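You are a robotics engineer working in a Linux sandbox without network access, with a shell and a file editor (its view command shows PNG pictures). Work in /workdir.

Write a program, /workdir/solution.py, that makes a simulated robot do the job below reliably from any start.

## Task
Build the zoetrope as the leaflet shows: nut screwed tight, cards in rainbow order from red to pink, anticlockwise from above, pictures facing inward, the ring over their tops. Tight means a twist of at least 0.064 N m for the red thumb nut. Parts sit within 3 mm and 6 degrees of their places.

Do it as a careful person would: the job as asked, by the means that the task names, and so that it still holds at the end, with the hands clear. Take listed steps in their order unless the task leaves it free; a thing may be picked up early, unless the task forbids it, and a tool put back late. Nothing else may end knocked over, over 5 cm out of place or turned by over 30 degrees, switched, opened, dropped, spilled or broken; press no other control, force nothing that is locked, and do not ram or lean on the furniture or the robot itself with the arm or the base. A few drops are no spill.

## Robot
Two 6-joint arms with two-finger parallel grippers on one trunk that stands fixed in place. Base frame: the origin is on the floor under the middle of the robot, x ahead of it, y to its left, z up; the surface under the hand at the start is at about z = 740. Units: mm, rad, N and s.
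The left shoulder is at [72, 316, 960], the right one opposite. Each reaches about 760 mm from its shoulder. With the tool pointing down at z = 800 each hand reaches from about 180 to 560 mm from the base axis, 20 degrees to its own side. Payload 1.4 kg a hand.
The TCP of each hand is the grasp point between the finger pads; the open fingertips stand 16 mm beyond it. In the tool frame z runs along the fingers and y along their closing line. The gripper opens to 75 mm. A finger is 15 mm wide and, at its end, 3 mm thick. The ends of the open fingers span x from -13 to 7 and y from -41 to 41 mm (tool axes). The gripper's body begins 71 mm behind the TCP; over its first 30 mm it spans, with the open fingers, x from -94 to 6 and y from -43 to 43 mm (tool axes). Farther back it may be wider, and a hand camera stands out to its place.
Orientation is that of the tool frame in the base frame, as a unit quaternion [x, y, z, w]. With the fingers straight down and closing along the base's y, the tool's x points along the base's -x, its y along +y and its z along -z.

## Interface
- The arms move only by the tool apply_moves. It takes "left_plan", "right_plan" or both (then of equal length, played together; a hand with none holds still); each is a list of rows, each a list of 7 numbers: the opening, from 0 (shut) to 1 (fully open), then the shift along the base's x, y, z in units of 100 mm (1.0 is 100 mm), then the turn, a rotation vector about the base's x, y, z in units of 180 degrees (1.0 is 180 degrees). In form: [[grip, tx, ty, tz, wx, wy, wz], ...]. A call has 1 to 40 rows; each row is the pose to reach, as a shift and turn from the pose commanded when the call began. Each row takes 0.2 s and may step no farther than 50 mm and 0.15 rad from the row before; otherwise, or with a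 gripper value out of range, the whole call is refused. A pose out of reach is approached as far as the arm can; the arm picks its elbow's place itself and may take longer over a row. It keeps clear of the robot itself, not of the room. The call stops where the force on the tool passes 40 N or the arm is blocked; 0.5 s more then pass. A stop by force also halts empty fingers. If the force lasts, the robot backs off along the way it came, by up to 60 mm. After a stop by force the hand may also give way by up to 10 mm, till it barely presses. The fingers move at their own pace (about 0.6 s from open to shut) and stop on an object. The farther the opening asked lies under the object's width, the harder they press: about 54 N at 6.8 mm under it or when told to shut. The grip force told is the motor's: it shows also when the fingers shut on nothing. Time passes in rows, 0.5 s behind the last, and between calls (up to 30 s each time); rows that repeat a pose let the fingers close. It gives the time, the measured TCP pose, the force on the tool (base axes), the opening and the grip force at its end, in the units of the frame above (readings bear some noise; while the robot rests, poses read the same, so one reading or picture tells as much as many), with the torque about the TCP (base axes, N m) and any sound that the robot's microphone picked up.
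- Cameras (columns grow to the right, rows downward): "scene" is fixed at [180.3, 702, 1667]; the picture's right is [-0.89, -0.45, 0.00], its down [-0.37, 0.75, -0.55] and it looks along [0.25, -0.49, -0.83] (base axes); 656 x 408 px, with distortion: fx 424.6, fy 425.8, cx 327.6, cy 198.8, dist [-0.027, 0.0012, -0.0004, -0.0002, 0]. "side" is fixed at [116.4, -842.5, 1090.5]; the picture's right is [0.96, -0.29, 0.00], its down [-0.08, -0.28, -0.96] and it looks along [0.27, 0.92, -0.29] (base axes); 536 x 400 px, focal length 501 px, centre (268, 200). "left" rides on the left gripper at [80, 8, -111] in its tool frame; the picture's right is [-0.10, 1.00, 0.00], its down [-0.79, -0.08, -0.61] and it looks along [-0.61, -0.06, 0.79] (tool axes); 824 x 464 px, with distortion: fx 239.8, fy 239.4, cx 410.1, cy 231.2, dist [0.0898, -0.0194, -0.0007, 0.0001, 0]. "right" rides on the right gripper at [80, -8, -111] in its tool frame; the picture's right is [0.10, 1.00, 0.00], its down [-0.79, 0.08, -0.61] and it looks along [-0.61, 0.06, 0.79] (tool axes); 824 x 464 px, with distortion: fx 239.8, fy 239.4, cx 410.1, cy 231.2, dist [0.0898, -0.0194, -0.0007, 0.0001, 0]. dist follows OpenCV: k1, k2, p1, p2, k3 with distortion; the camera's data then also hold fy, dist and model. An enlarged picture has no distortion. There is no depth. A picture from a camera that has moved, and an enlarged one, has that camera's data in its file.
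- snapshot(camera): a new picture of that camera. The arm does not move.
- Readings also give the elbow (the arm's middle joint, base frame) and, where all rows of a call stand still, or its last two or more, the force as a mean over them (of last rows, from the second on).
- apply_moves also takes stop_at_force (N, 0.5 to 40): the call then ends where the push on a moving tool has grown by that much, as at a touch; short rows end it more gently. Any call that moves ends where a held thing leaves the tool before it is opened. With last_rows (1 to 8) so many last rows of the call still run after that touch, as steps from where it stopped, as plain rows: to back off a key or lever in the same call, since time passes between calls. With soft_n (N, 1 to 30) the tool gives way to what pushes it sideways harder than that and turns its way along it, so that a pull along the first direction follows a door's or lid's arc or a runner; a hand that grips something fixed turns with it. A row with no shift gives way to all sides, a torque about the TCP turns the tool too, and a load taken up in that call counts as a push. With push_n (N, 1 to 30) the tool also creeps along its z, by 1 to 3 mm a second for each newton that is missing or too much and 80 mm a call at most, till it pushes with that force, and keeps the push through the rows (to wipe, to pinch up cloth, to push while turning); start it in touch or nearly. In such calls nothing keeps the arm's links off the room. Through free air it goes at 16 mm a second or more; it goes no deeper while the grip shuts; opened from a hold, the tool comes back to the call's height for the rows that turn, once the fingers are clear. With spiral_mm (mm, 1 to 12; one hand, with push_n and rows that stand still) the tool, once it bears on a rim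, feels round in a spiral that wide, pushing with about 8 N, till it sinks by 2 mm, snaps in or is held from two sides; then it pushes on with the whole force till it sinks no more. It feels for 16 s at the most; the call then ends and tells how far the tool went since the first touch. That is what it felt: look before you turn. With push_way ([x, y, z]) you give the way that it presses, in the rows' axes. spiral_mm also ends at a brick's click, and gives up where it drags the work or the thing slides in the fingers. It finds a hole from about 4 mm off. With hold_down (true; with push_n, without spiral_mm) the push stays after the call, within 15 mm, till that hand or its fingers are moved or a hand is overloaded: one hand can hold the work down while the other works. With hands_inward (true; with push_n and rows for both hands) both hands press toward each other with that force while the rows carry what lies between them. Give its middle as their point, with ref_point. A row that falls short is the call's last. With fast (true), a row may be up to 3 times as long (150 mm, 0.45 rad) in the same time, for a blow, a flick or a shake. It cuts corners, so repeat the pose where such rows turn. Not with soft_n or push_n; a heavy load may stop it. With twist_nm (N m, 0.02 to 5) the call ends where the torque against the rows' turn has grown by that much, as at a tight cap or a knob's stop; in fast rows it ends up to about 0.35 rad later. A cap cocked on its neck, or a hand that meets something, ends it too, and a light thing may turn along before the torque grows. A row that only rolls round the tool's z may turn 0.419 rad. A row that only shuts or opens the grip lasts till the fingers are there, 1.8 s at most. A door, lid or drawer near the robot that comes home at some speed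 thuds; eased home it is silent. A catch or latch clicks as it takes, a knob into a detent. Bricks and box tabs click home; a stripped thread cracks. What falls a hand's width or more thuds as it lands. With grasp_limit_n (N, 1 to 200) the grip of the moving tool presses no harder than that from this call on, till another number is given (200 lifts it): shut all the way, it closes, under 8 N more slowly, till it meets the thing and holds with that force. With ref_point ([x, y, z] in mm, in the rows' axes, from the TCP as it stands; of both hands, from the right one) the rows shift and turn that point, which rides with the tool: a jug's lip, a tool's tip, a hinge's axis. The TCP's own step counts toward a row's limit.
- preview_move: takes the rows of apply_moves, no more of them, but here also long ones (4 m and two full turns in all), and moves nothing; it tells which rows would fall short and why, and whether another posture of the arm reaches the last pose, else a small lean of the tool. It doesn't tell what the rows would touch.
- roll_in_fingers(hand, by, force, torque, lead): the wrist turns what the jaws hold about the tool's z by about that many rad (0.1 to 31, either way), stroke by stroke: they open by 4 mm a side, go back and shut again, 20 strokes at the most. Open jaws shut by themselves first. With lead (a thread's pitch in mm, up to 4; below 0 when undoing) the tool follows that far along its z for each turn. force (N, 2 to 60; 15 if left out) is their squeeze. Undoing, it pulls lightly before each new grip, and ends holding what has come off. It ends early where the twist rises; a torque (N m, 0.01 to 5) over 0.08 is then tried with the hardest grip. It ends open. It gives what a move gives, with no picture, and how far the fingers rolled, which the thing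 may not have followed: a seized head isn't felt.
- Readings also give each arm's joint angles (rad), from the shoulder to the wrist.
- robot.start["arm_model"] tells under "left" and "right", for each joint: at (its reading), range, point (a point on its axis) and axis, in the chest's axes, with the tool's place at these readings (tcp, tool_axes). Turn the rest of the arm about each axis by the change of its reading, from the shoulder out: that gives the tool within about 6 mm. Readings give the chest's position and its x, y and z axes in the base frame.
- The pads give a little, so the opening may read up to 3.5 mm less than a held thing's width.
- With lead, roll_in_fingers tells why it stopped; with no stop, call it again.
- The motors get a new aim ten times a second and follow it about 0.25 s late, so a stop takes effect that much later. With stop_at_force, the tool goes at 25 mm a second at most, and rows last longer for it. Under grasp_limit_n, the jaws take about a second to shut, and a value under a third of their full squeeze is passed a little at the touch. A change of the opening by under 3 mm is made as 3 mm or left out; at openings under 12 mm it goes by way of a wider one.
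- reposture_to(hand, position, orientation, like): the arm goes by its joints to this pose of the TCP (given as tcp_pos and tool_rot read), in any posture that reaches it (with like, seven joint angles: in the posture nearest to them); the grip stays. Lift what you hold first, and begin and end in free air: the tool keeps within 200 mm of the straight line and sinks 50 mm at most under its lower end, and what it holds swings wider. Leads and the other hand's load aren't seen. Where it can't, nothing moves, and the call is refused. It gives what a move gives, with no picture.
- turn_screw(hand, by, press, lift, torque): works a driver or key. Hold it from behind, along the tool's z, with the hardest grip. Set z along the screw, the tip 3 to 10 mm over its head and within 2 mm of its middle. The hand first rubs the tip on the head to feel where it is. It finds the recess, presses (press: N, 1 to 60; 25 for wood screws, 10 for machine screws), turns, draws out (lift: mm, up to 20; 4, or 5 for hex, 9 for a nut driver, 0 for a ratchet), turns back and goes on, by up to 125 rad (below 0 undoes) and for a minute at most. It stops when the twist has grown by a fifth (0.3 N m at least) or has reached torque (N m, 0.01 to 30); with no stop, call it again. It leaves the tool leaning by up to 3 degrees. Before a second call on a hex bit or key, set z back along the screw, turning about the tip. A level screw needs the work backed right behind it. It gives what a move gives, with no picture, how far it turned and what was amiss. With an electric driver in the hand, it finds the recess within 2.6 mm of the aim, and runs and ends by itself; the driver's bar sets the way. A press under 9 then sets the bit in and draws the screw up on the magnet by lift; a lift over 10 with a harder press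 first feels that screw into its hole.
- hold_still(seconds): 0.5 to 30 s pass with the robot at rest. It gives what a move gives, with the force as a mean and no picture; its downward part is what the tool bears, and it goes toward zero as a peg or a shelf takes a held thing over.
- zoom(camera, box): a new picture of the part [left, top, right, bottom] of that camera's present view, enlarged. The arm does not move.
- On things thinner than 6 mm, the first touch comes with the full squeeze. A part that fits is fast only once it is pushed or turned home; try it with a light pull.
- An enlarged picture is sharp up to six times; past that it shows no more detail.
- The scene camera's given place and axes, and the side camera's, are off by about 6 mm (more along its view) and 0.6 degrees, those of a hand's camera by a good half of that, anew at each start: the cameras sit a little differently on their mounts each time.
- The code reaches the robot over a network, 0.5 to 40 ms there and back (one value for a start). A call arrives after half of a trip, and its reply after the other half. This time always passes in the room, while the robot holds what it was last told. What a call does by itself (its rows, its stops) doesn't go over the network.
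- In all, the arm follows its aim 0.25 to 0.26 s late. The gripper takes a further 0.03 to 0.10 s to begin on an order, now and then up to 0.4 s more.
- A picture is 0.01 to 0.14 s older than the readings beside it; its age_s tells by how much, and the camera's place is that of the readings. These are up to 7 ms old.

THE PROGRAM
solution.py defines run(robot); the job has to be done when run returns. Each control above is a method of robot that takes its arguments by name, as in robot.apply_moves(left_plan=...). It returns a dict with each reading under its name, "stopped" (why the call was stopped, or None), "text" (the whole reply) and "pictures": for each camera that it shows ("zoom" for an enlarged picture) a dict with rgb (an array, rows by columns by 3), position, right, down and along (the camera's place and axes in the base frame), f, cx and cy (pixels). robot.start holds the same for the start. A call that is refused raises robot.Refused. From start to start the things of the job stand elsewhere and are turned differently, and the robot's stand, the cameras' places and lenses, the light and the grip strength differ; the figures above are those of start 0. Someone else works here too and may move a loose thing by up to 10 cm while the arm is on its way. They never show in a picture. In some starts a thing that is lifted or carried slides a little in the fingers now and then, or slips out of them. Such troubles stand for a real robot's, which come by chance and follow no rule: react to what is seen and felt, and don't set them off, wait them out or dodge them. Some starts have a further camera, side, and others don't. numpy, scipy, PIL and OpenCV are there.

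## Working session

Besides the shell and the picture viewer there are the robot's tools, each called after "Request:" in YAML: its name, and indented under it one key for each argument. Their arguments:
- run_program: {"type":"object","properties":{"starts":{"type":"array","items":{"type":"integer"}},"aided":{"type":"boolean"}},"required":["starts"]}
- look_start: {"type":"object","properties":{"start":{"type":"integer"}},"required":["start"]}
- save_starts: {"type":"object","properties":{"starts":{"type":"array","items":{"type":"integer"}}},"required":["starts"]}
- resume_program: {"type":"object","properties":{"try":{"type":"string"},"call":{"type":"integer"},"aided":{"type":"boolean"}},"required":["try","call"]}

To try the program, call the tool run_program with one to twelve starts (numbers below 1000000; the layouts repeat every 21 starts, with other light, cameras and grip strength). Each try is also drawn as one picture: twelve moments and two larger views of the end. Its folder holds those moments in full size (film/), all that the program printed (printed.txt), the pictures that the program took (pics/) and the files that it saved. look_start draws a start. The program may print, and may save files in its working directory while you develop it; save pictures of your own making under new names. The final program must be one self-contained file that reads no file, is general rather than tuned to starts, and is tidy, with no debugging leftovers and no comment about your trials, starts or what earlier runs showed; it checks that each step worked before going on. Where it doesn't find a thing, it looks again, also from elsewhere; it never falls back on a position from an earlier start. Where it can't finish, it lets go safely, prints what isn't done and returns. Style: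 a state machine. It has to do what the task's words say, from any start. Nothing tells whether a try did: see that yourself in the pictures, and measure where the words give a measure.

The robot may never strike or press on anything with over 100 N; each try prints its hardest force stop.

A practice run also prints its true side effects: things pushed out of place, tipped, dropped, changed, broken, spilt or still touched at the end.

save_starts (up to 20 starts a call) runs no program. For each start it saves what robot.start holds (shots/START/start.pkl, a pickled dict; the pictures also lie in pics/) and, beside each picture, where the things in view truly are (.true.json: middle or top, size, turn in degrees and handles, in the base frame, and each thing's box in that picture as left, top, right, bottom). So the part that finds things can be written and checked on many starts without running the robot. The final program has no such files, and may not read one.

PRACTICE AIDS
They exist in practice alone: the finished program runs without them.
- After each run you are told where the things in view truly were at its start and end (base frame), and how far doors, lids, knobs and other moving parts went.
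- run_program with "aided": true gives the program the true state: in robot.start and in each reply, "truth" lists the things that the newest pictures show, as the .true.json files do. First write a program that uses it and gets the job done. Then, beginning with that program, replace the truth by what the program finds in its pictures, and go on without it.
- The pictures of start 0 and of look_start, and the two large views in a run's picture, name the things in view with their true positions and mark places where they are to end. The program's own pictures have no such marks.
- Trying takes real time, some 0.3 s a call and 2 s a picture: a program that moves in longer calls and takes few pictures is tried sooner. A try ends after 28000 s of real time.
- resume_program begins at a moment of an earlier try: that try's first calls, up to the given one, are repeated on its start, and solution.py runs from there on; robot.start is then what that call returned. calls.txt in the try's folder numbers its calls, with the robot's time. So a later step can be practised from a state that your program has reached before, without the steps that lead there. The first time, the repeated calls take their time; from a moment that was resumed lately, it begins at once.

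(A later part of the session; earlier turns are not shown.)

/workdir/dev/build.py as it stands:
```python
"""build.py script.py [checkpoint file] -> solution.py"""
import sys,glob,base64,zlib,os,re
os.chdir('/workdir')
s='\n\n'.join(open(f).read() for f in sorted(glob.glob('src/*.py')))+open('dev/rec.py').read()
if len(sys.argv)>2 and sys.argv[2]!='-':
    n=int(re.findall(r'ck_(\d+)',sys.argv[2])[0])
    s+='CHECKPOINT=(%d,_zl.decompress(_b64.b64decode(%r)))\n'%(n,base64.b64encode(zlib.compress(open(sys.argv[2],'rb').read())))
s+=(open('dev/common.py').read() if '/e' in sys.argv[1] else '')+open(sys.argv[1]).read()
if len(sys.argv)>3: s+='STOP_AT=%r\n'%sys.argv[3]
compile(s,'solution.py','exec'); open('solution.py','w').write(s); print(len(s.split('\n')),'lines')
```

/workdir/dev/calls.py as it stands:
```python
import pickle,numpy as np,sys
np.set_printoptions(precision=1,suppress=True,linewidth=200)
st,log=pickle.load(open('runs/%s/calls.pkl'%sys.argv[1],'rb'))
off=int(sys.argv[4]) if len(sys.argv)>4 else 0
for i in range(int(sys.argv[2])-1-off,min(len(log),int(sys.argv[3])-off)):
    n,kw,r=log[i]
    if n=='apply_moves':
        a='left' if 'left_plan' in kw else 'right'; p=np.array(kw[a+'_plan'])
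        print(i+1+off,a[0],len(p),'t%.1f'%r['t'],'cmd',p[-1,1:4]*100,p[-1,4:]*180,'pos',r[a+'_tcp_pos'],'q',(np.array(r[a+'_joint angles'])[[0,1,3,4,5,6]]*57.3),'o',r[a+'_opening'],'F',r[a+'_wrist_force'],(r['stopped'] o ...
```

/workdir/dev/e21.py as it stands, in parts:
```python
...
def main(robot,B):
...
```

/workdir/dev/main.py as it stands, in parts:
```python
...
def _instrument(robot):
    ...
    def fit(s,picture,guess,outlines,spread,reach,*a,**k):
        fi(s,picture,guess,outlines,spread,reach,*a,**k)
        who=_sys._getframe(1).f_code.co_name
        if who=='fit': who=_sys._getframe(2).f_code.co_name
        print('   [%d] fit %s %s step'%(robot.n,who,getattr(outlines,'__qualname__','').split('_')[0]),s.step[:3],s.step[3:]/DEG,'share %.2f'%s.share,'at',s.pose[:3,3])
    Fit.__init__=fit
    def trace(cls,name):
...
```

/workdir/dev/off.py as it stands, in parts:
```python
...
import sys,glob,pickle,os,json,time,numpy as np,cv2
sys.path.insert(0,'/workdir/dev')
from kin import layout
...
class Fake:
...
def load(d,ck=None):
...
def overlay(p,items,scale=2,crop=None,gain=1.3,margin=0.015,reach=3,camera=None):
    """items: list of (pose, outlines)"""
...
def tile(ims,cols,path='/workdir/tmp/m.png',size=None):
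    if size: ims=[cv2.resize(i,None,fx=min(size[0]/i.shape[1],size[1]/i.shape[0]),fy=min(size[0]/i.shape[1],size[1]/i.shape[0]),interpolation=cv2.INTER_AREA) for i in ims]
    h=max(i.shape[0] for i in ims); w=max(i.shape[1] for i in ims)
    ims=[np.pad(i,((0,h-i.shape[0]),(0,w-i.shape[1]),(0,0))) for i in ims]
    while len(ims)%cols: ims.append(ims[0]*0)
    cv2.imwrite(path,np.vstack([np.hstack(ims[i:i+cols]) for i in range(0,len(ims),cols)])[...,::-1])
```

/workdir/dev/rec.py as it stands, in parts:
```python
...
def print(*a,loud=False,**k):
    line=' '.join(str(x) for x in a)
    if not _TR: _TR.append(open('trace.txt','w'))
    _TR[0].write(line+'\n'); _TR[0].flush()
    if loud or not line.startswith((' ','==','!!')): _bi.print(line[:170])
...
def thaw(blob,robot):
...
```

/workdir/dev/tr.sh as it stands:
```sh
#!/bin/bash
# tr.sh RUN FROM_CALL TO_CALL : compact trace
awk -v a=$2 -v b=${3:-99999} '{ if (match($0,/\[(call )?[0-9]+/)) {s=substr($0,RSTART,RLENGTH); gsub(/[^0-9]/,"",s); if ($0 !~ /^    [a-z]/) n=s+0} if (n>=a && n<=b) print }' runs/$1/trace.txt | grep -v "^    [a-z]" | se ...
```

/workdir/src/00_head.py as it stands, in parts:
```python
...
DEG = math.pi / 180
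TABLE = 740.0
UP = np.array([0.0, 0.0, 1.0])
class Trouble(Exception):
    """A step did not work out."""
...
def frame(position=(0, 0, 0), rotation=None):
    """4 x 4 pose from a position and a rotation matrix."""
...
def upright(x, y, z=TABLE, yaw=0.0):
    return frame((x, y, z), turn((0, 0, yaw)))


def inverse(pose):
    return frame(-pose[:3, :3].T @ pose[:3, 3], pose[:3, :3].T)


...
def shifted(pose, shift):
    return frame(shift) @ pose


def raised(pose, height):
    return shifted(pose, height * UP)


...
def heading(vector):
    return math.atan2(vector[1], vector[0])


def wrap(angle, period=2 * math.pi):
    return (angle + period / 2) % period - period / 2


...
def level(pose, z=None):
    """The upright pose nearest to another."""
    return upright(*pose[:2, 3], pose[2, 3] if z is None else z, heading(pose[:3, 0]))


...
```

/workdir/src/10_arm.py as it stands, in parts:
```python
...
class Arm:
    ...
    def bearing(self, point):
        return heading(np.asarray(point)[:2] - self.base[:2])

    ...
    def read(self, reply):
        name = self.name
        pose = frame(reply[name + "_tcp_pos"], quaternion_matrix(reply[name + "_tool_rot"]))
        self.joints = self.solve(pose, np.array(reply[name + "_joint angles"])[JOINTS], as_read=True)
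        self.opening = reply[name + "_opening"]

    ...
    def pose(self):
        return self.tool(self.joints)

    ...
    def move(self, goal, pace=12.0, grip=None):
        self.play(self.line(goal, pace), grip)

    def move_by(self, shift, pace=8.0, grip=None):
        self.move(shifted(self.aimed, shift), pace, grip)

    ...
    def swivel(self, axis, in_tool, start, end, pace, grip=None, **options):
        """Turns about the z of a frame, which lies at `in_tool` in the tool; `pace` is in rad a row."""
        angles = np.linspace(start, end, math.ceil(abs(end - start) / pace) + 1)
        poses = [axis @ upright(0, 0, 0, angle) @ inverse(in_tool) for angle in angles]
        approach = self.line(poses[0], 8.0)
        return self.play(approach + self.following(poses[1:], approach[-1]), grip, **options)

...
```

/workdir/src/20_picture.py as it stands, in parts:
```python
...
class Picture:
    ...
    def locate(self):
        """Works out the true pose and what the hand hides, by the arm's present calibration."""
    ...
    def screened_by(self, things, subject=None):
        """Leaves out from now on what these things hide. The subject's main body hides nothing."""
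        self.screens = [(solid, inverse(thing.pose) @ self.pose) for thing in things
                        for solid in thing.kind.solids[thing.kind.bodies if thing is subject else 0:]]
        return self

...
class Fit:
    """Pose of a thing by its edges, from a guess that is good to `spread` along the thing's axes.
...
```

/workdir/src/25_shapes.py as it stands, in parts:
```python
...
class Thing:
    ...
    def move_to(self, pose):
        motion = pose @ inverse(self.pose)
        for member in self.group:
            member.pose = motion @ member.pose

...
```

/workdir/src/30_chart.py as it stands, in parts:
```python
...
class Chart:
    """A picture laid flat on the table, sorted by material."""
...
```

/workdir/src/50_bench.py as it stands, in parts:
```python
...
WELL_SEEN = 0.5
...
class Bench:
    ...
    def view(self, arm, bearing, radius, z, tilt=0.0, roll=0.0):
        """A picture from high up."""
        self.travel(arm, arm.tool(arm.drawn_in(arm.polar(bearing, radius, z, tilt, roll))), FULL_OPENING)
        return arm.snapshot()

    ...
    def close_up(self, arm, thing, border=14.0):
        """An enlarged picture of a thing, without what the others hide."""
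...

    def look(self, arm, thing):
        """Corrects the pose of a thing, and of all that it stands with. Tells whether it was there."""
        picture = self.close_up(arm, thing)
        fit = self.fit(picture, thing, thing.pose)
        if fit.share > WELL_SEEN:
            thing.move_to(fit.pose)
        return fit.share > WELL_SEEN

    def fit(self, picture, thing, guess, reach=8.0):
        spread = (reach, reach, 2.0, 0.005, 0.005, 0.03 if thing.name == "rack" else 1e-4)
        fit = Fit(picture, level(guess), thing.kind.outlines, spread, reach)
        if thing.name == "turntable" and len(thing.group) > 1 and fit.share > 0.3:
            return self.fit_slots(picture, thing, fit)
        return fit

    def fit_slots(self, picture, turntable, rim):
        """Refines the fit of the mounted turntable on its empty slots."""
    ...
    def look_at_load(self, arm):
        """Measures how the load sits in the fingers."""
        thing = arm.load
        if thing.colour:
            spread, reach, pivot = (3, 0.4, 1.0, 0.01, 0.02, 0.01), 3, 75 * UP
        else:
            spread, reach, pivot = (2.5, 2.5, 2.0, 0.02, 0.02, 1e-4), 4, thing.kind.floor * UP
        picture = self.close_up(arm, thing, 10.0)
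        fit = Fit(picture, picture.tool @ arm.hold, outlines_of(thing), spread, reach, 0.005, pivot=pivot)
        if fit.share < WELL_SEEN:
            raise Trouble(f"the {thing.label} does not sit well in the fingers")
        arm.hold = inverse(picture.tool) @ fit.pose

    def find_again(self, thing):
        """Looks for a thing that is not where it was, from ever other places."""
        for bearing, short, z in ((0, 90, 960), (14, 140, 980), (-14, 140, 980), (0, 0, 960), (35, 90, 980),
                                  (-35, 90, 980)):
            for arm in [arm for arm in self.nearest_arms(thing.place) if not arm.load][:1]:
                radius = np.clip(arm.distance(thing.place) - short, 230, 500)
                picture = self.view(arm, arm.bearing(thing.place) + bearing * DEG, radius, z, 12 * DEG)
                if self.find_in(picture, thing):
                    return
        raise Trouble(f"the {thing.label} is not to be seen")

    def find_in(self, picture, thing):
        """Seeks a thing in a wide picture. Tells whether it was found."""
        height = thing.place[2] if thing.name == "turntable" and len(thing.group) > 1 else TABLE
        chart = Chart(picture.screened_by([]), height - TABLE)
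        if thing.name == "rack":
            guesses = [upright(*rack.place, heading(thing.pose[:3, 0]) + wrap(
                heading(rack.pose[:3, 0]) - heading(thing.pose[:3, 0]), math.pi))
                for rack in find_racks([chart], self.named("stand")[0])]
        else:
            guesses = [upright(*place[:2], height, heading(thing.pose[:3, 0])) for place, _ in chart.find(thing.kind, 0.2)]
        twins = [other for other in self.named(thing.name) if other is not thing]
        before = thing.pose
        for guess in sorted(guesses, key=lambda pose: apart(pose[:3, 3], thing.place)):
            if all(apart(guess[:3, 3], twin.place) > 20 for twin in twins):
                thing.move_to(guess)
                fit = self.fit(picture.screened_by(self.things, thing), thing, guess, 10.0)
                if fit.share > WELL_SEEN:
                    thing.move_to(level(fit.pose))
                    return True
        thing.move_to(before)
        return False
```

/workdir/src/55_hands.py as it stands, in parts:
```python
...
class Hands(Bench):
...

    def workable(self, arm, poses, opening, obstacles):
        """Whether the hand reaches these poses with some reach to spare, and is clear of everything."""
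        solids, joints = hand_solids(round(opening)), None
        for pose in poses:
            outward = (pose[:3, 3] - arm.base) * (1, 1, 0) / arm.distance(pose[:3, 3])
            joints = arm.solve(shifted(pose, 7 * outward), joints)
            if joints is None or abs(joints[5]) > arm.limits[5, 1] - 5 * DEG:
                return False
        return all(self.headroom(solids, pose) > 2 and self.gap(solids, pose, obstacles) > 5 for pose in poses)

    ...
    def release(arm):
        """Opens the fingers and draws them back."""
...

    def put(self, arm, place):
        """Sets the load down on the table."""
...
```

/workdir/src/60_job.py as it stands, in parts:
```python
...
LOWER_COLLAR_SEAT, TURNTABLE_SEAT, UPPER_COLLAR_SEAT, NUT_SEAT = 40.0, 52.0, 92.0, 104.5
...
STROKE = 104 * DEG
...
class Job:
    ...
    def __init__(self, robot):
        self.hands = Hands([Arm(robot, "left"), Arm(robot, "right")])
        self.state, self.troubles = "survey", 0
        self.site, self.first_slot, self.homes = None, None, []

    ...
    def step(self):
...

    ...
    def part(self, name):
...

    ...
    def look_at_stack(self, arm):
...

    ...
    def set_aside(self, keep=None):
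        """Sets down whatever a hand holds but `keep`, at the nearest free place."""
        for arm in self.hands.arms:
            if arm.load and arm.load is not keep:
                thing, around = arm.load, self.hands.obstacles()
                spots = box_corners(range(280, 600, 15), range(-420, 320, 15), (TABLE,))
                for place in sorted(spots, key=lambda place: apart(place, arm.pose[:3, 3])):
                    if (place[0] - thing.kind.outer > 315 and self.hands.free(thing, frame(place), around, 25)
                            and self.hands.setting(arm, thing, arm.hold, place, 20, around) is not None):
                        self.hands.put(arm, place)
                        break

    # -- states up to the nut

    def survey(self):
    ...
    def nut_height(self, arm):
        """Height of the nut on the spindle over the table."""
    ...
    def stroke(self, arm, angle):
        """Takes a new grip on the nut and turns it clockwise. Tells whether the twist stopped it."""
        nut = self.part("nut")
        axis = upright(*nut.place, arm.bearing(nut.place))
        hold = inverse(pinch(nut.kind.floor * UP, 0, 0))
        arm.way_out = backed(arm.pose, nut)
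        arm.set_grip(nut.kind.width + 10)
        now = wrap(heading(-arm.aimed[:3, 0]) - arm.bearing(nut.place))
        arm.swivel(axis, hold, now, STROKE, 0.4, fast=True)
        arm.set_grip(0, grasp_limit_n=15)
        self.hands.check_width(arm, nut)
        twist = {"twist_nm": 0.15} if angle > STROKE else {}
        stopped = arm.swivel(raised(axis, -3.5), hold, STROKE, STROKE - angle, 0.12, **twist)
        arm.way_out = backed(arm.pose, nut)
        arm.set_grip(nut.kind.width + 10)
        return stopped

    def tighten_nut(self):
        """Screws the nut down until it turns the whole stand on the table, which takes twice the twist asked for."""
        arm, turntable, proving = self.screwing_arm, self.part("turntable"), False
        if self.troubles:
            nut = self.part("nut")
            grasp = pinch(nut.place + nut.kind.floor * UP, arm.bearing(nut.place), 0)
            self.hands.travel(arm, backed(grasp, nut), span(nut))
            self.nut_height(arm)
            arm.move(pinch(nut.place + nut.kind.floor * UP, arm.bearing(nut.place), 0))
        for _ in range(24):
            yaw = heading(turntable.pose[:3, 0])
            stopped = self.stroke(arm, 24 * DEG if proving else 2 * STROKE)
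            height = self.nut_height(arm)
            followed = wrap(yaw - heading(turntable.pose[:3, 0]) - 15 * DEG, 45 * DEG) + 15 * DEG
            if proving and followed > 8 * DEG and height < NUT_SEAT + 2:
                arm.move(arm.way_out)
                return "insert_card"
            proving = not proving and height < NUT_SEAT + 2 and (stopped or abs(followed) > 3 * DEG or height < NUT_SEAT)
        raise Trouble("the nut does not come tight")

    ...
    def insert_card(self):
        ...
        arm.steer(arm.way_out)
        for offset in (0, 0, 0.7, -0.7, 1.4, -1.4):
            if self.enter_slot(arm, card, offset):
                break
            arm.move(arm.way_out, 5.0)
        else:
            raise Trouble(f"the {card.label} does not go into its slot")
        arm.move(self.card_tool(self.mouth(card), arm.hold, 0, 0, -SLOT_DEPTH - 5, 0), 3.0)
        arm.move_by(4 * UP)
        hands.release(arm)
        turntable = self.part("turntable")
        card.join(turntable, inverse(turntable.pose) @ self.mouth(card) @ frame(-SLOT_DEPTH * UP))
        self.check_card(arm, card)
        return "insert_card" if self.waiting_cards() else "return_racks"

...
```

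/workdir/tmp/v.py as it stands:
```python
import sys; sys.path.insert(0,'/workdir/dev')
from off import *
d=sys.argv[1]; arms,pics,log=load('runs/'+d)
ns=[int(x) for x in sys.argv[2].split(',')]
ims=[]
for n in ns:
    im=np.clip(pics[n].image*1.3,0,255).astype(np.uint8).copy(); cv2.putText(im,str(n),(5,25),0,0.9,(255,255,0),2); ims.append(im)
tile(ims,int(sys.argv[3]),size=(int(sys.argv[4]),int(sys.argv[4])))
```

```bash
cd /workdir && python3 - <<'E'
def sub(p,*pairs):
    s=open(p).read()
    for a,b in zip(pairs[::2],pairs[1::2]):
        assert s.count(a)==1,(p,a,s.count(a))
        s=s.replace(a,b)
    open(p,'w').write(s)
sub('src/00_head.py','''    return frame(-pose[:3, :3].T @ pose[:3, 3], pose[:3, :3].T)''','''    return np.linalg.inv(pose)''')
sub('src/50_bench.py','''(3, 0.4, 1.0, 0.01, 0.02, 0.01), 3, 75 * UP''','''(3, 0.4, 1e-3, 0.01, 0.015, 0.003), 4, 75 * UP''',
'''    def look(self, arm, thing):
        """Corrects the pose of a thing, and of all that it stands with. Tells whether it was there."""
        picture = self.close_up(arm, thing)
        fit = self.fit(picture, thing, thing.pose)
        if fit.share > WELL_SEEN:
            thing.move_to(fit.pose)
        return fit.share > WELL_SEEN

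    def fit(self, picture, thing, guess, reach=8.0):
        spread = (reach, reach, 2.0, 0.005, 0.005, 0.03 if thing.name == "rack" else 1e-4)
        fit = Fit(picture, level(guess), thing.kind.outlines, spread, reach)
        if thing.name == "turntable" and len(thing.group) > 1 and fit.share > 0.3:
            return self.fit_slots(picture, thing, fit)
        return fit
''','''    def look(self, arm, thing, reach=8.0):
        """Corrects the pose of a thing, and of all that it stands with. Tells whether it was there."""
        picture = self.close_up(arm, thing, reach + 6)
        spread = (reach, reach, 2.0, 0.005, 0.005, 0.03 if thing.name == "rack" else 1e-4)
        fit = Fit(picture, level(thing.pose), thing.kind.outlines, spread, reach)
        if thing.name == "turntable" and len(thing.group) > 1 and fit.share > 0.3:
            fit = self.fit_slots(picture, thing, fit)
        if fit.share > WELL_SEEN:
            thing.move_to(fit.pose)
        return fit.share > WELL_SEEN
''',
'''                picture = self.view(arm, arm.bearing(thing.place) + bearing * DEG, radius, z, 12 * DEG)
                if self.find_in(picture, thing):''','''                if self.find_in(self.view(arm, arm.bearing(thing.place) + bearing * DEG, radius, z, 12 * DEG), thing):''',
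'''                fit = self.fit(picture.screened_by(self.things, thing), thing, guess, 10.0)
                if fit.share > WELL_SEEN:
                    thing.move_to(level(fit.pose))
                    return True''','''                if self.look(picture.arm, thing, 12.0):
                    return True''',
'''        chart = Chart(picture.screened_by([]), height - TABLE)''','''        chart = Chart(picture, height - TABLE)''')
sub('src/55_hands.py','''    def workable(self, arm, poses, opening, obstacles):
        """Whether the hand reaches these poses with some reach to spare, and is clear of everything."""''',
'''    def workable(self, arm, poses, opening, obstacles):
        """Whether the hand reaches these poses and is clear of everything. An empty hand plans with more to spare."""
        reach, roll, headroom, gap = (2, 1 * DEG, -3, 1) if arm.load else (9, 6 * DEG, 2, 5)''',
'shifted(pose, 7 * outward)','shifted(pose, reach * outward)',
'arm.limits[5, 1] - 5 * DEG','arm.limits[5, 1] - roll',
'self.headroom(solids, pose) > 2 and self.gap(solids, pose, obstacles) > 5','self.headroom(solids, pose) > headroom and self.gap(solids, pose, obstacles) > gap')
sub('src/60_job.py','''                        self.hands.put(arm, place)
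                        break
''','''                        self.hands.put(arm, place)
                        break
                else:
                    raise Trouble(f"there is no room to set the {thing.label} down")
''',
'''        self.site, self.first_slot, self.homes = None, None, []''','''        self.site, self.first_slot, self.screwing_arm, self.homes = None, None, None, []''',
'''        """Takes a new grip on the nut and turns it clockwise. Tells whether the twist stopped it."""''',
'''        """Takes a new grip on the nut and turns it clockwise. Tells how much of the angle the twist cut off."""''',
'''        stopped = arm.swivel(raised(axis, -3.5), hold, STROKE, STROKE - angle, 0.12, **twist)
''','''        stopped = arm.swivel(raised(axis, -3.5), hold, STROKE, STROKE - angle, 0.12, **twist)
        rest = wrap(heading(-arm.pose[:3, 0]) - arm.bearing(nut.place)) - (STROKE - angle)
''','''        return stopped

    def tighten_nut''','''        return rest if stopped else 0.0

    def tighten_nut''',
'''        arm, turntable, proving = self.screwing_arm, self.part("turntable"), False''','''        arm, turntable, signs = self.screwing_arm, self.part("turntable"), 0''',
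'''            stopped = self.stroke(arm, 24 * DEG if proving else 2 * STROKE)
            height = self.nut_height(arm)
            followed = wrap(yaw - heading(turntable.pose[:3, 0]) - 15 * DEG, 45 * DEG) + 15 * DEG
            if proving and followed > 8 * DEG and height < NUT_SEAT + 2:
                arm.move(arm.way_out)
                return "insert_card"
            proving = not proving and height < NUT_SEAT + 2 and (stopped or abs(followed) > 3 * DEG or height < NUT_SEAT)
''','''            rest = self.stroke(arm, 2 * STROKE)
            seated = self.nut_height(arm) < NUT_SEAT + 1.5
            followed = abs(wrap(yaw - heading(turntable.pose[:3, 0]), 45 * DEG)) > 4 * DEG
            signs = signs + 1 if seated and (followed or rest > (STROKE if signs else 0)) else 0
            if signs == 2:
                self.stroke(arm, 30 * DEG)
                arm.move(arm.way_out)
                self.look_at_stack(arm)
                return "insert_card"
''',
'''        """Screws the nut down until it turns the whole stand on the table, which takes twice the twist asked for."""''',
'''        """Screws the nut down until, twice running, it resists or turns the whole stand, and then a little farther.

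        Either sign takes twice the twist that the task asks for.
        """''',
'''        arm.move_by(4 * UP)
        hands.release(arm)
''','''        if arm.held_up > 9:
            raise Trouble(f"the {card.label} does not go down in its slot")
        arm.move_by(4 * UP)
        hands.release(arm)
''')
sub('dev/main.py',"""        print('   [%d] fit %s""","""        if who in('fit_slots',): return print('   [%d] fit slots share %.2f at'%(robot.n,s.share),s.pose[:3,3],'yaw %.1f'%(heading(s.pose[:3,0])/DEG))
        print('   [%d] fit %s""")
E
python3 dev/build.py dev/main.py
```

```text
2193 lines
```

Request:
run_program:
  starts: [0,1,5,6]

```text
start 0: the program ran to its end; ended at 642 s after 489 calls; force stops 0; side effects: none; picture: runs/031_start0/film.png
truly, at the start (base frame, mm): spindle stand middle [438.0, 203.0, 797.0], turned 95.0 degrees; brass collar middle [349.0, 91.0, 746.0], turned 175.0 degrees; brass collar middle [573.0, 270.0, 746.0], turned 45.0 degrees; slotted turntable middle [531.0, -40.0, 760.0], turned -79.0 degrees; red picture card middle [380.0, 351.0, 788.0], turned 106.0 degrees; orange picture card middle [533.0, 417.0, 788.0], turned 98.0 degrees; yellow picture card middle [344.0, 478.0, 788.0], turned 106.0 degrees; green picture card middle [516.0, 547.0, 788.0], turned 98.0 degrees; teal picture card middle [542.0, 351.0, 788.0], turned 98.0 degrees; blue picture card middle [326.0, 541.0, 788.0], turned 106.0 degrees; purple picture card middle [524.0, 482.0, 788.0], turned 98.0 degrees; pink picture card middle [362.0, 414.0, 788.0], turned 106.0 degrees; black rim ring middle [381.0, -277.0, 748.0], turned 42.0 degrees; red thumb nut middle [542.0, 161.0, 747.0], turned 49.0 degrees;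 card rack middle [355.0, 446.0, 749.0], turned -74.0 degrees; card rack middle [530.0, 450.0, 749.0], turned -82.0 degrees
truly, at the end (base frame, mm): spindle stand middle [375.0, 95.0, 797.0], turned 68.0 degrees; brass collar middle [375.0, 94.0, 786.0], turned -111.0 degrees; brass collar middle [375.0, 95.0, 838.0], turned 5.0 degrees; slotted turntable middle [375.0, 95.0, 812.0], turned -64.0 degrees; red picture card middle [380.0, 351.0, 788.0], turned 107.0 degrees; orange picture card middle [531.0, 416.0, 787.0], turned 98.0 degrees; yellow picture card middle [345.0, 156.0, 838.0], turned -154.0 degrees; green picture card middle [311.0, 117.0, 838.0], turned -109.0 degrees; teal picture card middle [315.0, 66.0, 838.0], turned -64.0 degrees; blue picture card middle [353.0, 31.0, 838.0], turned -19.0 degrees; purple picture card middle [405.0, 33.0, 839.0], turned 26.0 degrees; pink picture card middle [361.0, 414.0, 788.0], turned 107.0 degrees; black rim ring middle [381.0, -277.0, 748.0], turned 42.0 degrees; red thumb nut middle [375.0, 95.0, 852.0], turned 4.0 degrees; card rack middle [353.0, 446.0, 749.0], turned -73.0 degrees; rinsing cup middle [525.0, -660.0, 765.0], turned -90.0 degrees
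insert_card: the pink card was not where it had been
insert_card: the pink card was not where it had been
insert_card: the pink card was not where it had been
insert_card: the pink card was not where it had been
insert_card: the pink card was not where it had been
insert_card: the pink card was not where it had been
Not done: the step 'insert_card' and those after it.

start 1: the program ran to its end; ended at 794 s after 628 calls; force stops 0; side effects: none; picture: runs/031_start1/film.png
truly, at the start (base frame, mm): spindle stand middle [552.0, 119.0, 797.0], turned 177.0 degrees; brass collar middle [624.0, -33.0, 746.0], turned -93.0 degrees; brass collar middle [414.0, 134.0, 746.0], turned -162.0 degrees; slotted turntable middle [481.0, -64.0, 760.0], turned -73.0 degrees; red picture card middle [347.0, 228.0, 788.0], turned 75.0 degrees; orange picture card middle [566.0, 310.0, 788.0], turned 119.0 degrees; yellow picture card middle [380.0, 356.0, 788.0], turned 75.0 degrees; green picture card middle [503.0, 426.0, 788.0], turned 119.0 degrees; teal picture card middle [598.0, 252.0, 788.0], turned 119.0 degrees; blue picture card middle [397.0, 420.0, 788.0], turned 75.0 degrees; purple picture card middle [535.0, 368.0, 788.0], turned 119.0 degrees; pink picture card middle [364.0, 292.0, 788.0], turned 75.0 degrees; black rim ring middle [420.0, -278.0, 748.0], turned -87.0 degrees; red thumb nut middle [335.0, 28.0, 747.0], turned -167.0 degrees; card rack middle [373.0, 324.0, 749.0], turned -105.0 degrees; card rack middle [552.0, 339.0, 749.0], turned -61.0 degrees
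truly, at the end (base frame, mm): spindle stand middle [388.0, 6.0, 797.0], turned 149.0 degrees; brass collar middle [389.0, 5.0, 838.0], turned 87.0 degrees; brass collar middle [388.0, 5.0, 786.0], turned 138.0 degrees; slotted turntable middle [389.0, 5.0, 812.0], turned 88.0 degrees; red picture card middle [392.0, 72.0, 838.0], turned 178.0 degrees; orange picture card middle [343.0, 55.0, 838.0], turned -137.0 degrees; yellow picture card middle [321.0, 8.0, 838.0], turned -92.0 degrees; green picture card middle [339.0, -41.0, 838.0], turned -47.0 degrees; teal picture card middle [386.0, -62.0, 838.0], turned -2.0 degrees; blue picture card middle [435.0, -45.0, 838.0], turned 43.0 degrees; purple picture card middle [456.0, 2.0, 838.0], turned 88.0 degrees; pink picture card middle [438.0, 51.0, 838.0], turned 133.0 degrees; black rim ring middle [387.0, 2.0, 877.0], turned -72.0 degrees; red thumb nut middle [388.0, 6.0, 852.0], turned -149.0 degrees; card rack middle [370.0, 325.0, 749.0], turned -104.0 degrees; card rack middle [550.0, 338.0, 749.0], turned -61.0 degrees
The zoetrope is built.

start 5: the program ran to its end; ended at 805 s after 644 calls; force stops 0; side effects: none; picture: runs/031_start5/film.png
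truly, at the start (base frame, mm): spindle stand middle [450.0, 196.0, 797.0], turned 158.0 degrees; brass collar middle [350.0, -11.0, 746.0], turned 118.0 degrees; brass collar middle [667.0, 42.0, 746.0], turned 88.0 degrees; slotted turntable middle [565.0, -75.0, 760.0], turned -90.0 degrees; red picture card middle [396.0, 329.0, 788.0], turned 92.0 degrees; orange picture card middle [517.0, 407.0, 788.0], turned 85.0 degrees; yellow picture card middle [391.0, 461.0, 788.0], turned 92.0 degrees; green picture card middle [530.0, 538.0, 788.0], turned 85.0 degrees; teal picture card middle [511.0, 341.0, 788.0], turned 85.0 degrees; blue picture card middle [388.0, 527.0, 788.0], turned 92.0 degrees; purple picture card middle [524.0, 472.0, 788.0], turned 85.0 degrees; pink picture card middle [393.0, 395.0, 788.0], turned 92.0 degrees; black rim ring middle [433.0, -308.0, 748.0], turned -108.0 degrees; red thumb nut middle [366.0, -69.0, 747.0], turned -59.0 degrees; card rack middle [393.0, 428.0, 749.0], turned -88.0 degrees; card rack middle [522.0, 439.0, 749.0], turned -95.0 degrees
truly, at the end (base frame, mm): spindle stand middle [381.0, 78.0, 797.0], turned 118.0 degrees; brass collar middle [381.0, 79.0, 786.0], turned -134.0 degrees; brass collar middle [381.0, 79.0, 838.0], turned 113.0 degrees; slotted turntable middle [381.0, 78.0, 812.0], turned -47.0 degrees; red picture card middle [431.0, 125.0, 838.0], turned 133.0 degrees; orange picture card middle [383.0, 146.0, 838.0], turned 178.0 degrees; yellow picture card middle [335.0, 128.0, 838.0], turned -137.0 degrees; green picture card middle [314.0, 82.0, 838.0], turned -92.0 degrees; teal picture card middle [331.0, 32.0, 838.0], turned -48.0 degrees; blue picture card middle [378.0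, 11.0, 838.0], turned -2.0 degrees; purple picture card middle [427.0, 28.0, 838.0], turned 43.0 degrees; pink picture card middle [448.0, 76.0, 838.0], turned 88.0 degrees; black rim ring middle [382.0, 79.0, 877.0], turned -121.0 degrees; red thumb nut middle [381.0, 78.0, 852.0], turned -2.0 degrees; card rack middle [390.0, 428.0, 749.0], turned -88.0 degrees; card rack middle [518.0, 441.0, 749.0], turned -97.0 degrees
make_room: the collar does not sit well in the fingers
make_room: the collar does not sit well in the fingers
make_room: the collar does not sit well in the fingers
make_room: the collar does not sit well in the fingers
make_room: the collar does not sit well in the fingers
insert_card: the pink card was not where it had been
fit_ring: the stand was not where it had been
fit_ring: the stand was not where it had been
The zoetrope is built.

start 6: the program ran to its end; ended at 785 s after 649 calls; force stops 0; side effects: none; picture: runs/031_start6/film.png
truly, at the start (base frame, mm): spindle stand middle [521.0, 53.0, 797.0], turned -99.0 degrees; brass collar middle [383.0, 201.0, 746.0], turned 81.0 degrees; brass collar middle [676.0, -275.0, 746.0], turned 158.0 degrees; slotted turntable middle [559.0, -115.0, 760.0], turned -89.0 degrees; red picture card middle [464.0, 314.0, 788.0], turned 108.0 degrees; orange picture card middle [561.0, 323.0, 788.0], turned 94.0 degrees; yellow picture card middle [424.0, 440.0, 788.0], turned 108.0 degrees; green picture card middle [551.0, 455.0, 788.0], turned 94.0 degrees; teal picture card middle [566.0, 258.0, 788.0], turned 94.0 degrees; blue picture card middle [404.0, 503.0, 788.0], turned 108.0 degrees; purple picture card middle [556.0, 389.0, 788.0], turned 94.0 degrees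; pink picture card middle [444.0, 377.0, 788.0], turned 108.0 degrees; black rim ring middle [475.0, -351.0, 748.0], turned 4.0 degrees; red thumb nut middle [415.0, 77.0, 747.0], turned -90.0 degrees; card rack middle [435.0, 409.0, 749.0], turned -72.0 degrees; card rack middle [560.0, 356.0, 749.0], turned -86.0 degrees
truly, at the end (base frame, mm): spindle stand middle [385.0, 69.0, 797.0], turned -128.0 degrees; brass collar middle [385.0, 69.0, 786.0], turned 42.0 degrees; brass collar middle [384.0, 69.0, 838.0], turned -142.0 degrees; slotted turntable middle [384.0, 69.0, 812.0], turned -46.0 degrees; red picture card middle [452.0, 67.0, 838.0], turned 89.0 degrees; orange picture card middle [432.0, 115.0, 838.0], turned 134.0 degrees; yellow picture card middle [386.0, 135.0, 838.0], turned 179.0 degrees; green picture card middle [337.0, 117.0, 838.0], turned -136.0 degrees; teal picture card middle [316.0, 70.0, 838.0], turned -91.0 degrees; blue picture card middle [336.0, 21.0, 838.0], turned -46.0 degrees; purple picture card middle [383.0, 1.0, 838.0], turned -1.0 degrees; pink picture card middle [431.0, 20.0, 838.0], turned 44.0 degrees; black rim ring middle [383.0, 65.0, 877.0], turned 102.0 degrees; red thumb nut middle [385.0, 69.0, 852.0], turned -94.0 degrees; card rack middle [437.0, 409.0, 749.0], turned -74.0 degrees; card rack middle [559.0, 356.0, 749.0], turned -86.0 degrees
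fit_ring: the ring was not where it had been
fit_ring: the turntable is not to be seen
fit_ring: the turntable is not to be seen
The zoetrope is built.
```

```bash
cd /workdir
for s in 1 5 6; do n=$(grep "next: fit_ring" runs/031_start$s/trace.txt | awk '{print $3}'); echo; dev/tr.sh 031_start$s $((n+1)); done
```

```text
 [599] look ring [3.09 0.68 -1.64] [-0.3 0.14 -0.] 1.00 at [421.85 -268.73 738.36]
 [604] look_at_load ring [5.72 0.62 1.31] [0.46 -0.04 0.] 0.99 at [428.22 -267.21 761.06]
 [605 t=777] hover(right, 0.34, 144.9, [0 0])
 [606] look_at_load ring [-0.11 -0.04 0.11] [-0.02 0.02 0.] 0.85 at [380.8 13.49 899.28]
 [607] look turntable [-2.53 0.69 0.74] [0.02 0.03 0.] 1.00 at [381.38 10.86 794.58]
 [611] look_at_load ring [-0.08 -0. -0.02] [-0.01 0.02 0.] 0.77 at [380.8 11.63 887.96]
 [612] look turntable [1.13 0.19 -0.15] [0.08 -0.09 -0.] 1.00 at [380.46 11.55 794.43]
 [616] look_at_load ring [-0.02 0. -0.] [0.02 -0.01 0.] 0.80 at [379.63 11.59 886.19]
 [617] look turntable [-0.47 -0.52 0.13] [-0. 0. 0.] 1.00 at [381.16 11.57 794.55]
 [621] look_at_load ring [-0.03 0.01 -0.] [0.02 -0. 0.] 0.80 at [381.42 11.8 887.75]
 [624] look turntable [-0.37 -0.44 0.05] [0.02 0.02 0.] 1.00 at [381.92 11.4 794.59]
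 [625] look_at_load ring [-0.03 0.01 0.01] [0.01 0.01 0.] 0.87 at [381.38 11.3 869.83]
== checkpoint 627 t=789 next: clear_hands (cpu 1)
== checkpoint 628 t=794 next: done (cpu 0)
The zoetrope is built.

 [594] look ring [2.76 -0.33 -1.69] [-0.13 0.14 -0.] 1.00 at [430.22 -304.96 738.31]
 [600] look_at_load ring [4.91 -0.16 1.16] [0.37 0.01 0.] 1.00 at [435.77 -304.73 760.26]
 [601 t=750] hover(right, -0.15, 144.9, [0 0])
 [602] look_at_load ring [-0.05 0.01 -0.02] [0.03 0.01 0.] 0.97 at [374.53 82.44 900.12]
 [603] look turntable [-3.17 3.12 -2.49] [-0.05 0.05 0.] 0.18 at [372.28 86.49 792.18]
 [604 t=750] find_again(turntable)
 [608] look turntable [4.18 -4.99 -0.12] [-0.03 0.13 0.] 1.00 at [373.74 82.59 794.55]
!! TROUBLE at call 608
fit_ring: the stand was not where it had been
 [610 t=768] hover(right, -0.15, 144.9, [0 0])
 [611] look_at_load ring [-0.45 0.12 0.5] [0.33 0.04 0.] 0.97 at [372.21 82.52 902.73]
 [612] look turntable [-1.97 3.07 -2.61] [-0.06 0.06 0.] 0.27 at [372.11 85.86 791.94]
 [613 t=768] find_again(turntable)
 [617] look turntable [5.38 -5.03 0.49] [-0.04 -0.05 -0.] 1.00 at [373.59 82.85 795.04]
!! TROUBLE at call 617
fit_ring: the stand was not where it had been
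 [619 t=786] hover(right, -0.15, 144.9, [0 0])
 [620] look_at_load ring [-0.01 0. 0.04] [0.09 0.04 0.] 0.97 at [373.84 82.27 903.12]
 [621] look turntable [-0.32 -4.85 -0.78] [-0.04 0.06 0.] 1.00 at [372.75 78.06 794.26]
 [625] look_at_load ring [0.02 -0. -0.02] [-0.03 0.06 0.] 0.97 at [374.16 77.57 887.27]
 [626] look turntable [0.05 0.04 -0.22] [-0.12 0.11 -0.] 1.00 at [372.81 78.09 794.03]
 [630] look_at_load ring [0. 0.02 0.04] [-0.03 -0.05 0.] 0.97 at [373.83 78.12 886.08]
 [631] look turntable [-0.54 0.6 -0.] [-0.04 0.05 -0.] 1.00 at [372.34 78.75 794.03]
 [635] look_at_load ring [0. 0. -0.02] [0.02 -0. 0.] 0.94 at [371.87 77.86 886.5]
 [640] look turntable [-1.12 -0.95 -0.12] [-0.06 0.12 -0.] 1.00 at [370.88 78.24 794.46]
 [641] look_at_load ring [0.07 0.01 0.18] [0.14 -0.3 0.] 0.97 at [376.04 81.63 873.88]
== checkpoint 643 t=800 next: clear_hands (cpu 1)
== checkpoint 644 t=805 next: done (cpu 0)
The zoetrope is built.

 [553] look ring [-4.91 6.89 0.85] [-0. 0. -0.] 0.04 at [470.91 -337.93 740.85]
 [553 t=683] find_again(ring)
 [556] look ring [1.14 -0.19 -3.61] [-0.24 -0.07 0.] 0.96 at [539.64 -338.19 736.39]
!! TROUBLE at call 556
fit_ring: the ring was not where it had been
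 [556 t=686] pick(right, ring, tilt0)
 [558] look ring [-1.23 -1.02 2.23] [-0.09 0.01 -0.] 0.98 at [538.41 -339.21 738.63]
 [564] look_at_load ring [6.61 1.85 1.28] [-0.35 -0.18 -0.] 1.00 at [545.88 -337.55 762.53]
 [565 t=700] hover(right, 1.64, 144.9, [0 0])
 [566] look_at_load ring [-0.11 -0.06 -0.1] [-0.09 -0.03 -0.] 0.96 at [378.48 76.22 900.1]
 [567] look turntable [-1.73 1.68 0.36] [0.05 0.03 0.] 0.21 at [377.98 76.48 795.65]
 [568 t=700] find_again(turntable)
 [596] look turntable [-4.86 1.31 -0.34] [-0.01 -0. -0.] 0.07 at [776.83 -174.08 794.96]
!! TROUBLE at call 596
fit_ring: the turntable is not to be seen
 [598 t=734] hover(right, 1.64, 144.9, [0 0])
 [599] look_at_load ring [-0.28 -0.08 0.08] [-0.08 0.07 -0.] 0.93 at [378.29 79.15 899.49]
 [600] look turntable [-2.42 1.09 -1.02] [-0.02 -0.02 -0.] 0.27 at [377.27 75.91 794.27]
 [601 t=734] find_again(turntable)
 [629] look turntable [-0.02 0.4 -0.01] [-0. -0. 0.] 0.04 at [783.72 -176.24 795.29]
!! TROUBLE at call 629
fit_ring: the turntable is not to be seen
 [631 t=768] hover(right, 1.64, 144.9, [0 0])
 [632] look_at_load ring [-0.05 0.04 0.11] [-0.12 0.08 -0.] 0.97 at [378.49 76.9 900.86]
 [633] look turntable [-0.82 -3.96 -1.8] [0.02 0.1 0.] 0.65 at [378.76 70.83 793.5]
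 [637] look_at_load ring [-0. -0.02 -0.03] [-0.04 0.04 -0.] 0.92 at [379.5 71.12 887.18]
 [638] look turntable [1.68 -0.41 -0.17] [0.07 0.2 0.] 0.73 at [380.43 70.38 793.33]
 [642] look_at_load ring [0. -0. 0.05] [0.03 -0.02 -0.] 0.93 at [381.45 69.82 886.54]
 [645] look turntable [-0.08 0.75 0.32] [-0.01 0.12 0.] 0.71 at [380.49 71.06 793.23]
 [646] look_at_load ring [0. 0.01 0.02] [-0.03 -0. -0.] 0.94 at [380.94 70.3 868.62]
== checkpoint 648 t=778 next: clear_hands (cpu 1)
== checkpoint 649 t=785 next: done (cpu 0)
The zoetrope is built.
```

View /workdir/runs/031_start6/film.png

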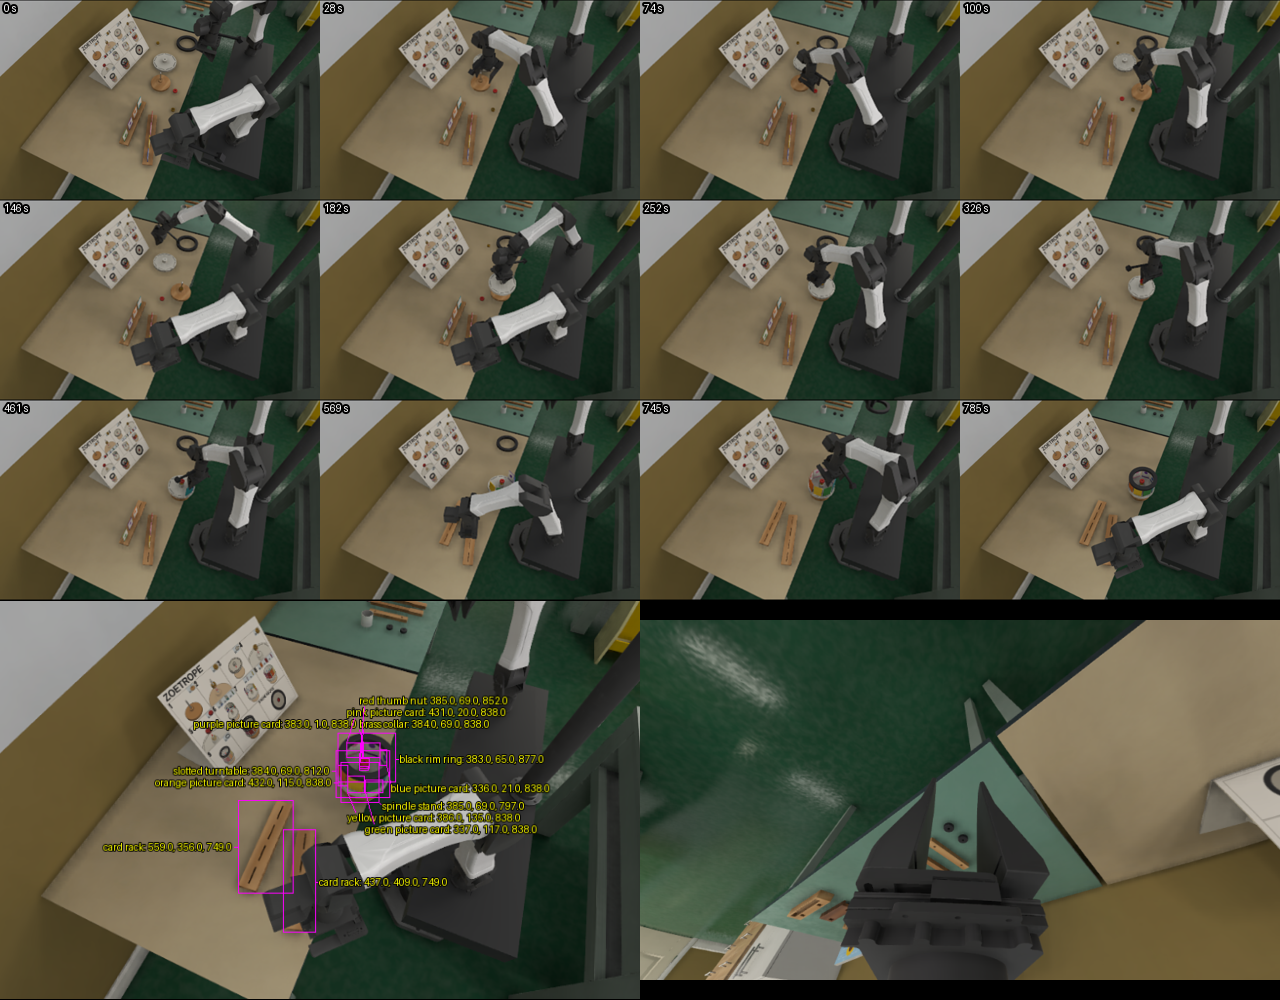

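```bash
cd /workdir && cat >> dev/off.py <<'E'
def replay(d,ck):
    """job of a checkpoint, and the run's pictures located by its calibration"""
    d='/workdir/runs/'+d
    st,log=pickle.load(open(d+'/calls.pkl','rb'))
    job=thaw(open(d+'/ck_%04d.pkl'%ck,'rb').read(),Fake(st))
    arms,pics,log=load(d); A={a.name:a for a in job.hands.arms}
    for p in pics.values(): p.arm=A[p.arm.name]; p.locate()
    return job,pics,log
E
ls runs/031_start6/ck* runs/031_start1/ck* | tail -40 | xargs -n1 basename | tr '\n' ' '
cat > tmp/v3.py <<'E'
import sys; sys.path.insert(0,'/workdir/dev')
from off import *
ims=[]
for d,ck,ns,T,R in (('031_start6',648,(645,646),(380.49,71.06,793.23),(380.94,70.3,868.62)),('031_start1',627,(624,625),(381.92,11.4,794.59),(381.38,11.3,869.83))):
    job,pics,log=replay(d,ck); H=job.hands
    tt,ring,nut=job.part('turntable'),job.part('ring'),job.part('nut')
    ring.pose=upright(*R)
    p=pics[ns[0]]
    f=Fit(p.screened_by(H.things,tt),tt.pose,turntable_outlines,(3,3,2,.005,.005,1e-4),3); print('tt',f.pose[:3,3],f.share)
    g=Fit(p.screened_by(H.things,nut),nut.pose,nut_outlines,(5,5,1e-3,.001,.001,1e-4),6); print('nut',nut.place,g.pose[:3,3],g.share)
    h=Fit(p.screened_by(H.things,ring),ring.pose,ring_outlines,(5,5,5,.03,.03,1e-4),3); print('ring',h.pose[:3,3],h.step[3:]/DEG,h.share, p.pose[:3,3])
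    p.screened_by([])
    ims.append(overlay(p,[(tt.pose,turntable_outlines),(nut.pose,nut_outlines),(h.pose,ring_outlines)],scale=1.5,crop=30,reach=0))
tile(ims,2)
E
python3 tmp/v3.py
```

```text
ck_0041.pkl ck_0089.pkl ck_0124.pkl ck_0139.pkl ck_0175.pkl ck_0211.pkl ck_0239.pkl ck_0323.pkl ck_0350.pkl ck_0383.pkl ck_0419.pkl ck_0432.pkl ck_0457.pkl ck_0493.pkl ck_0520.pkl ck_0555.pkl ck_0569.pkl ck_0596.pkl ck_0627.pkl ck_0628.pkl ck_0041.pkl ck_0071.pkl ck_0102.pkl ck_0119.pkl ck_0154.pkl ck_0186.pkl ck_0207.pkl ck_0291.pkl ck_0320.pkl ck_0347.pkl ck_0380.pkl ck_0408.pkl ck_0438.pkl ck_0474.pkl ck_0487.pkl ck_0516.pkl ck_0550.pkl ck_0648.pkl ck_0649.pkl tt [380.45  71.04 793.34] 0.7142857142857143
nut [380.6   71.06 845.35] [381.35  72.22 845.35] 0.625
ring [380.95  70.3  868.57] [-0.22 -0.07 -0.  ] 0.9423076923076923 [355.51 -35.52 997.02]
tt [381.92  11.38 794.67] 1.0
nut [381.92  11.43 846.42] [381.77  12.65 846.41] 0.609375
ring [381.38  11.25 869.91] [ 0.17 -0.23 -0.  ] 0.8367346938775511 [ 331.13  -94.42 1000.39]
```

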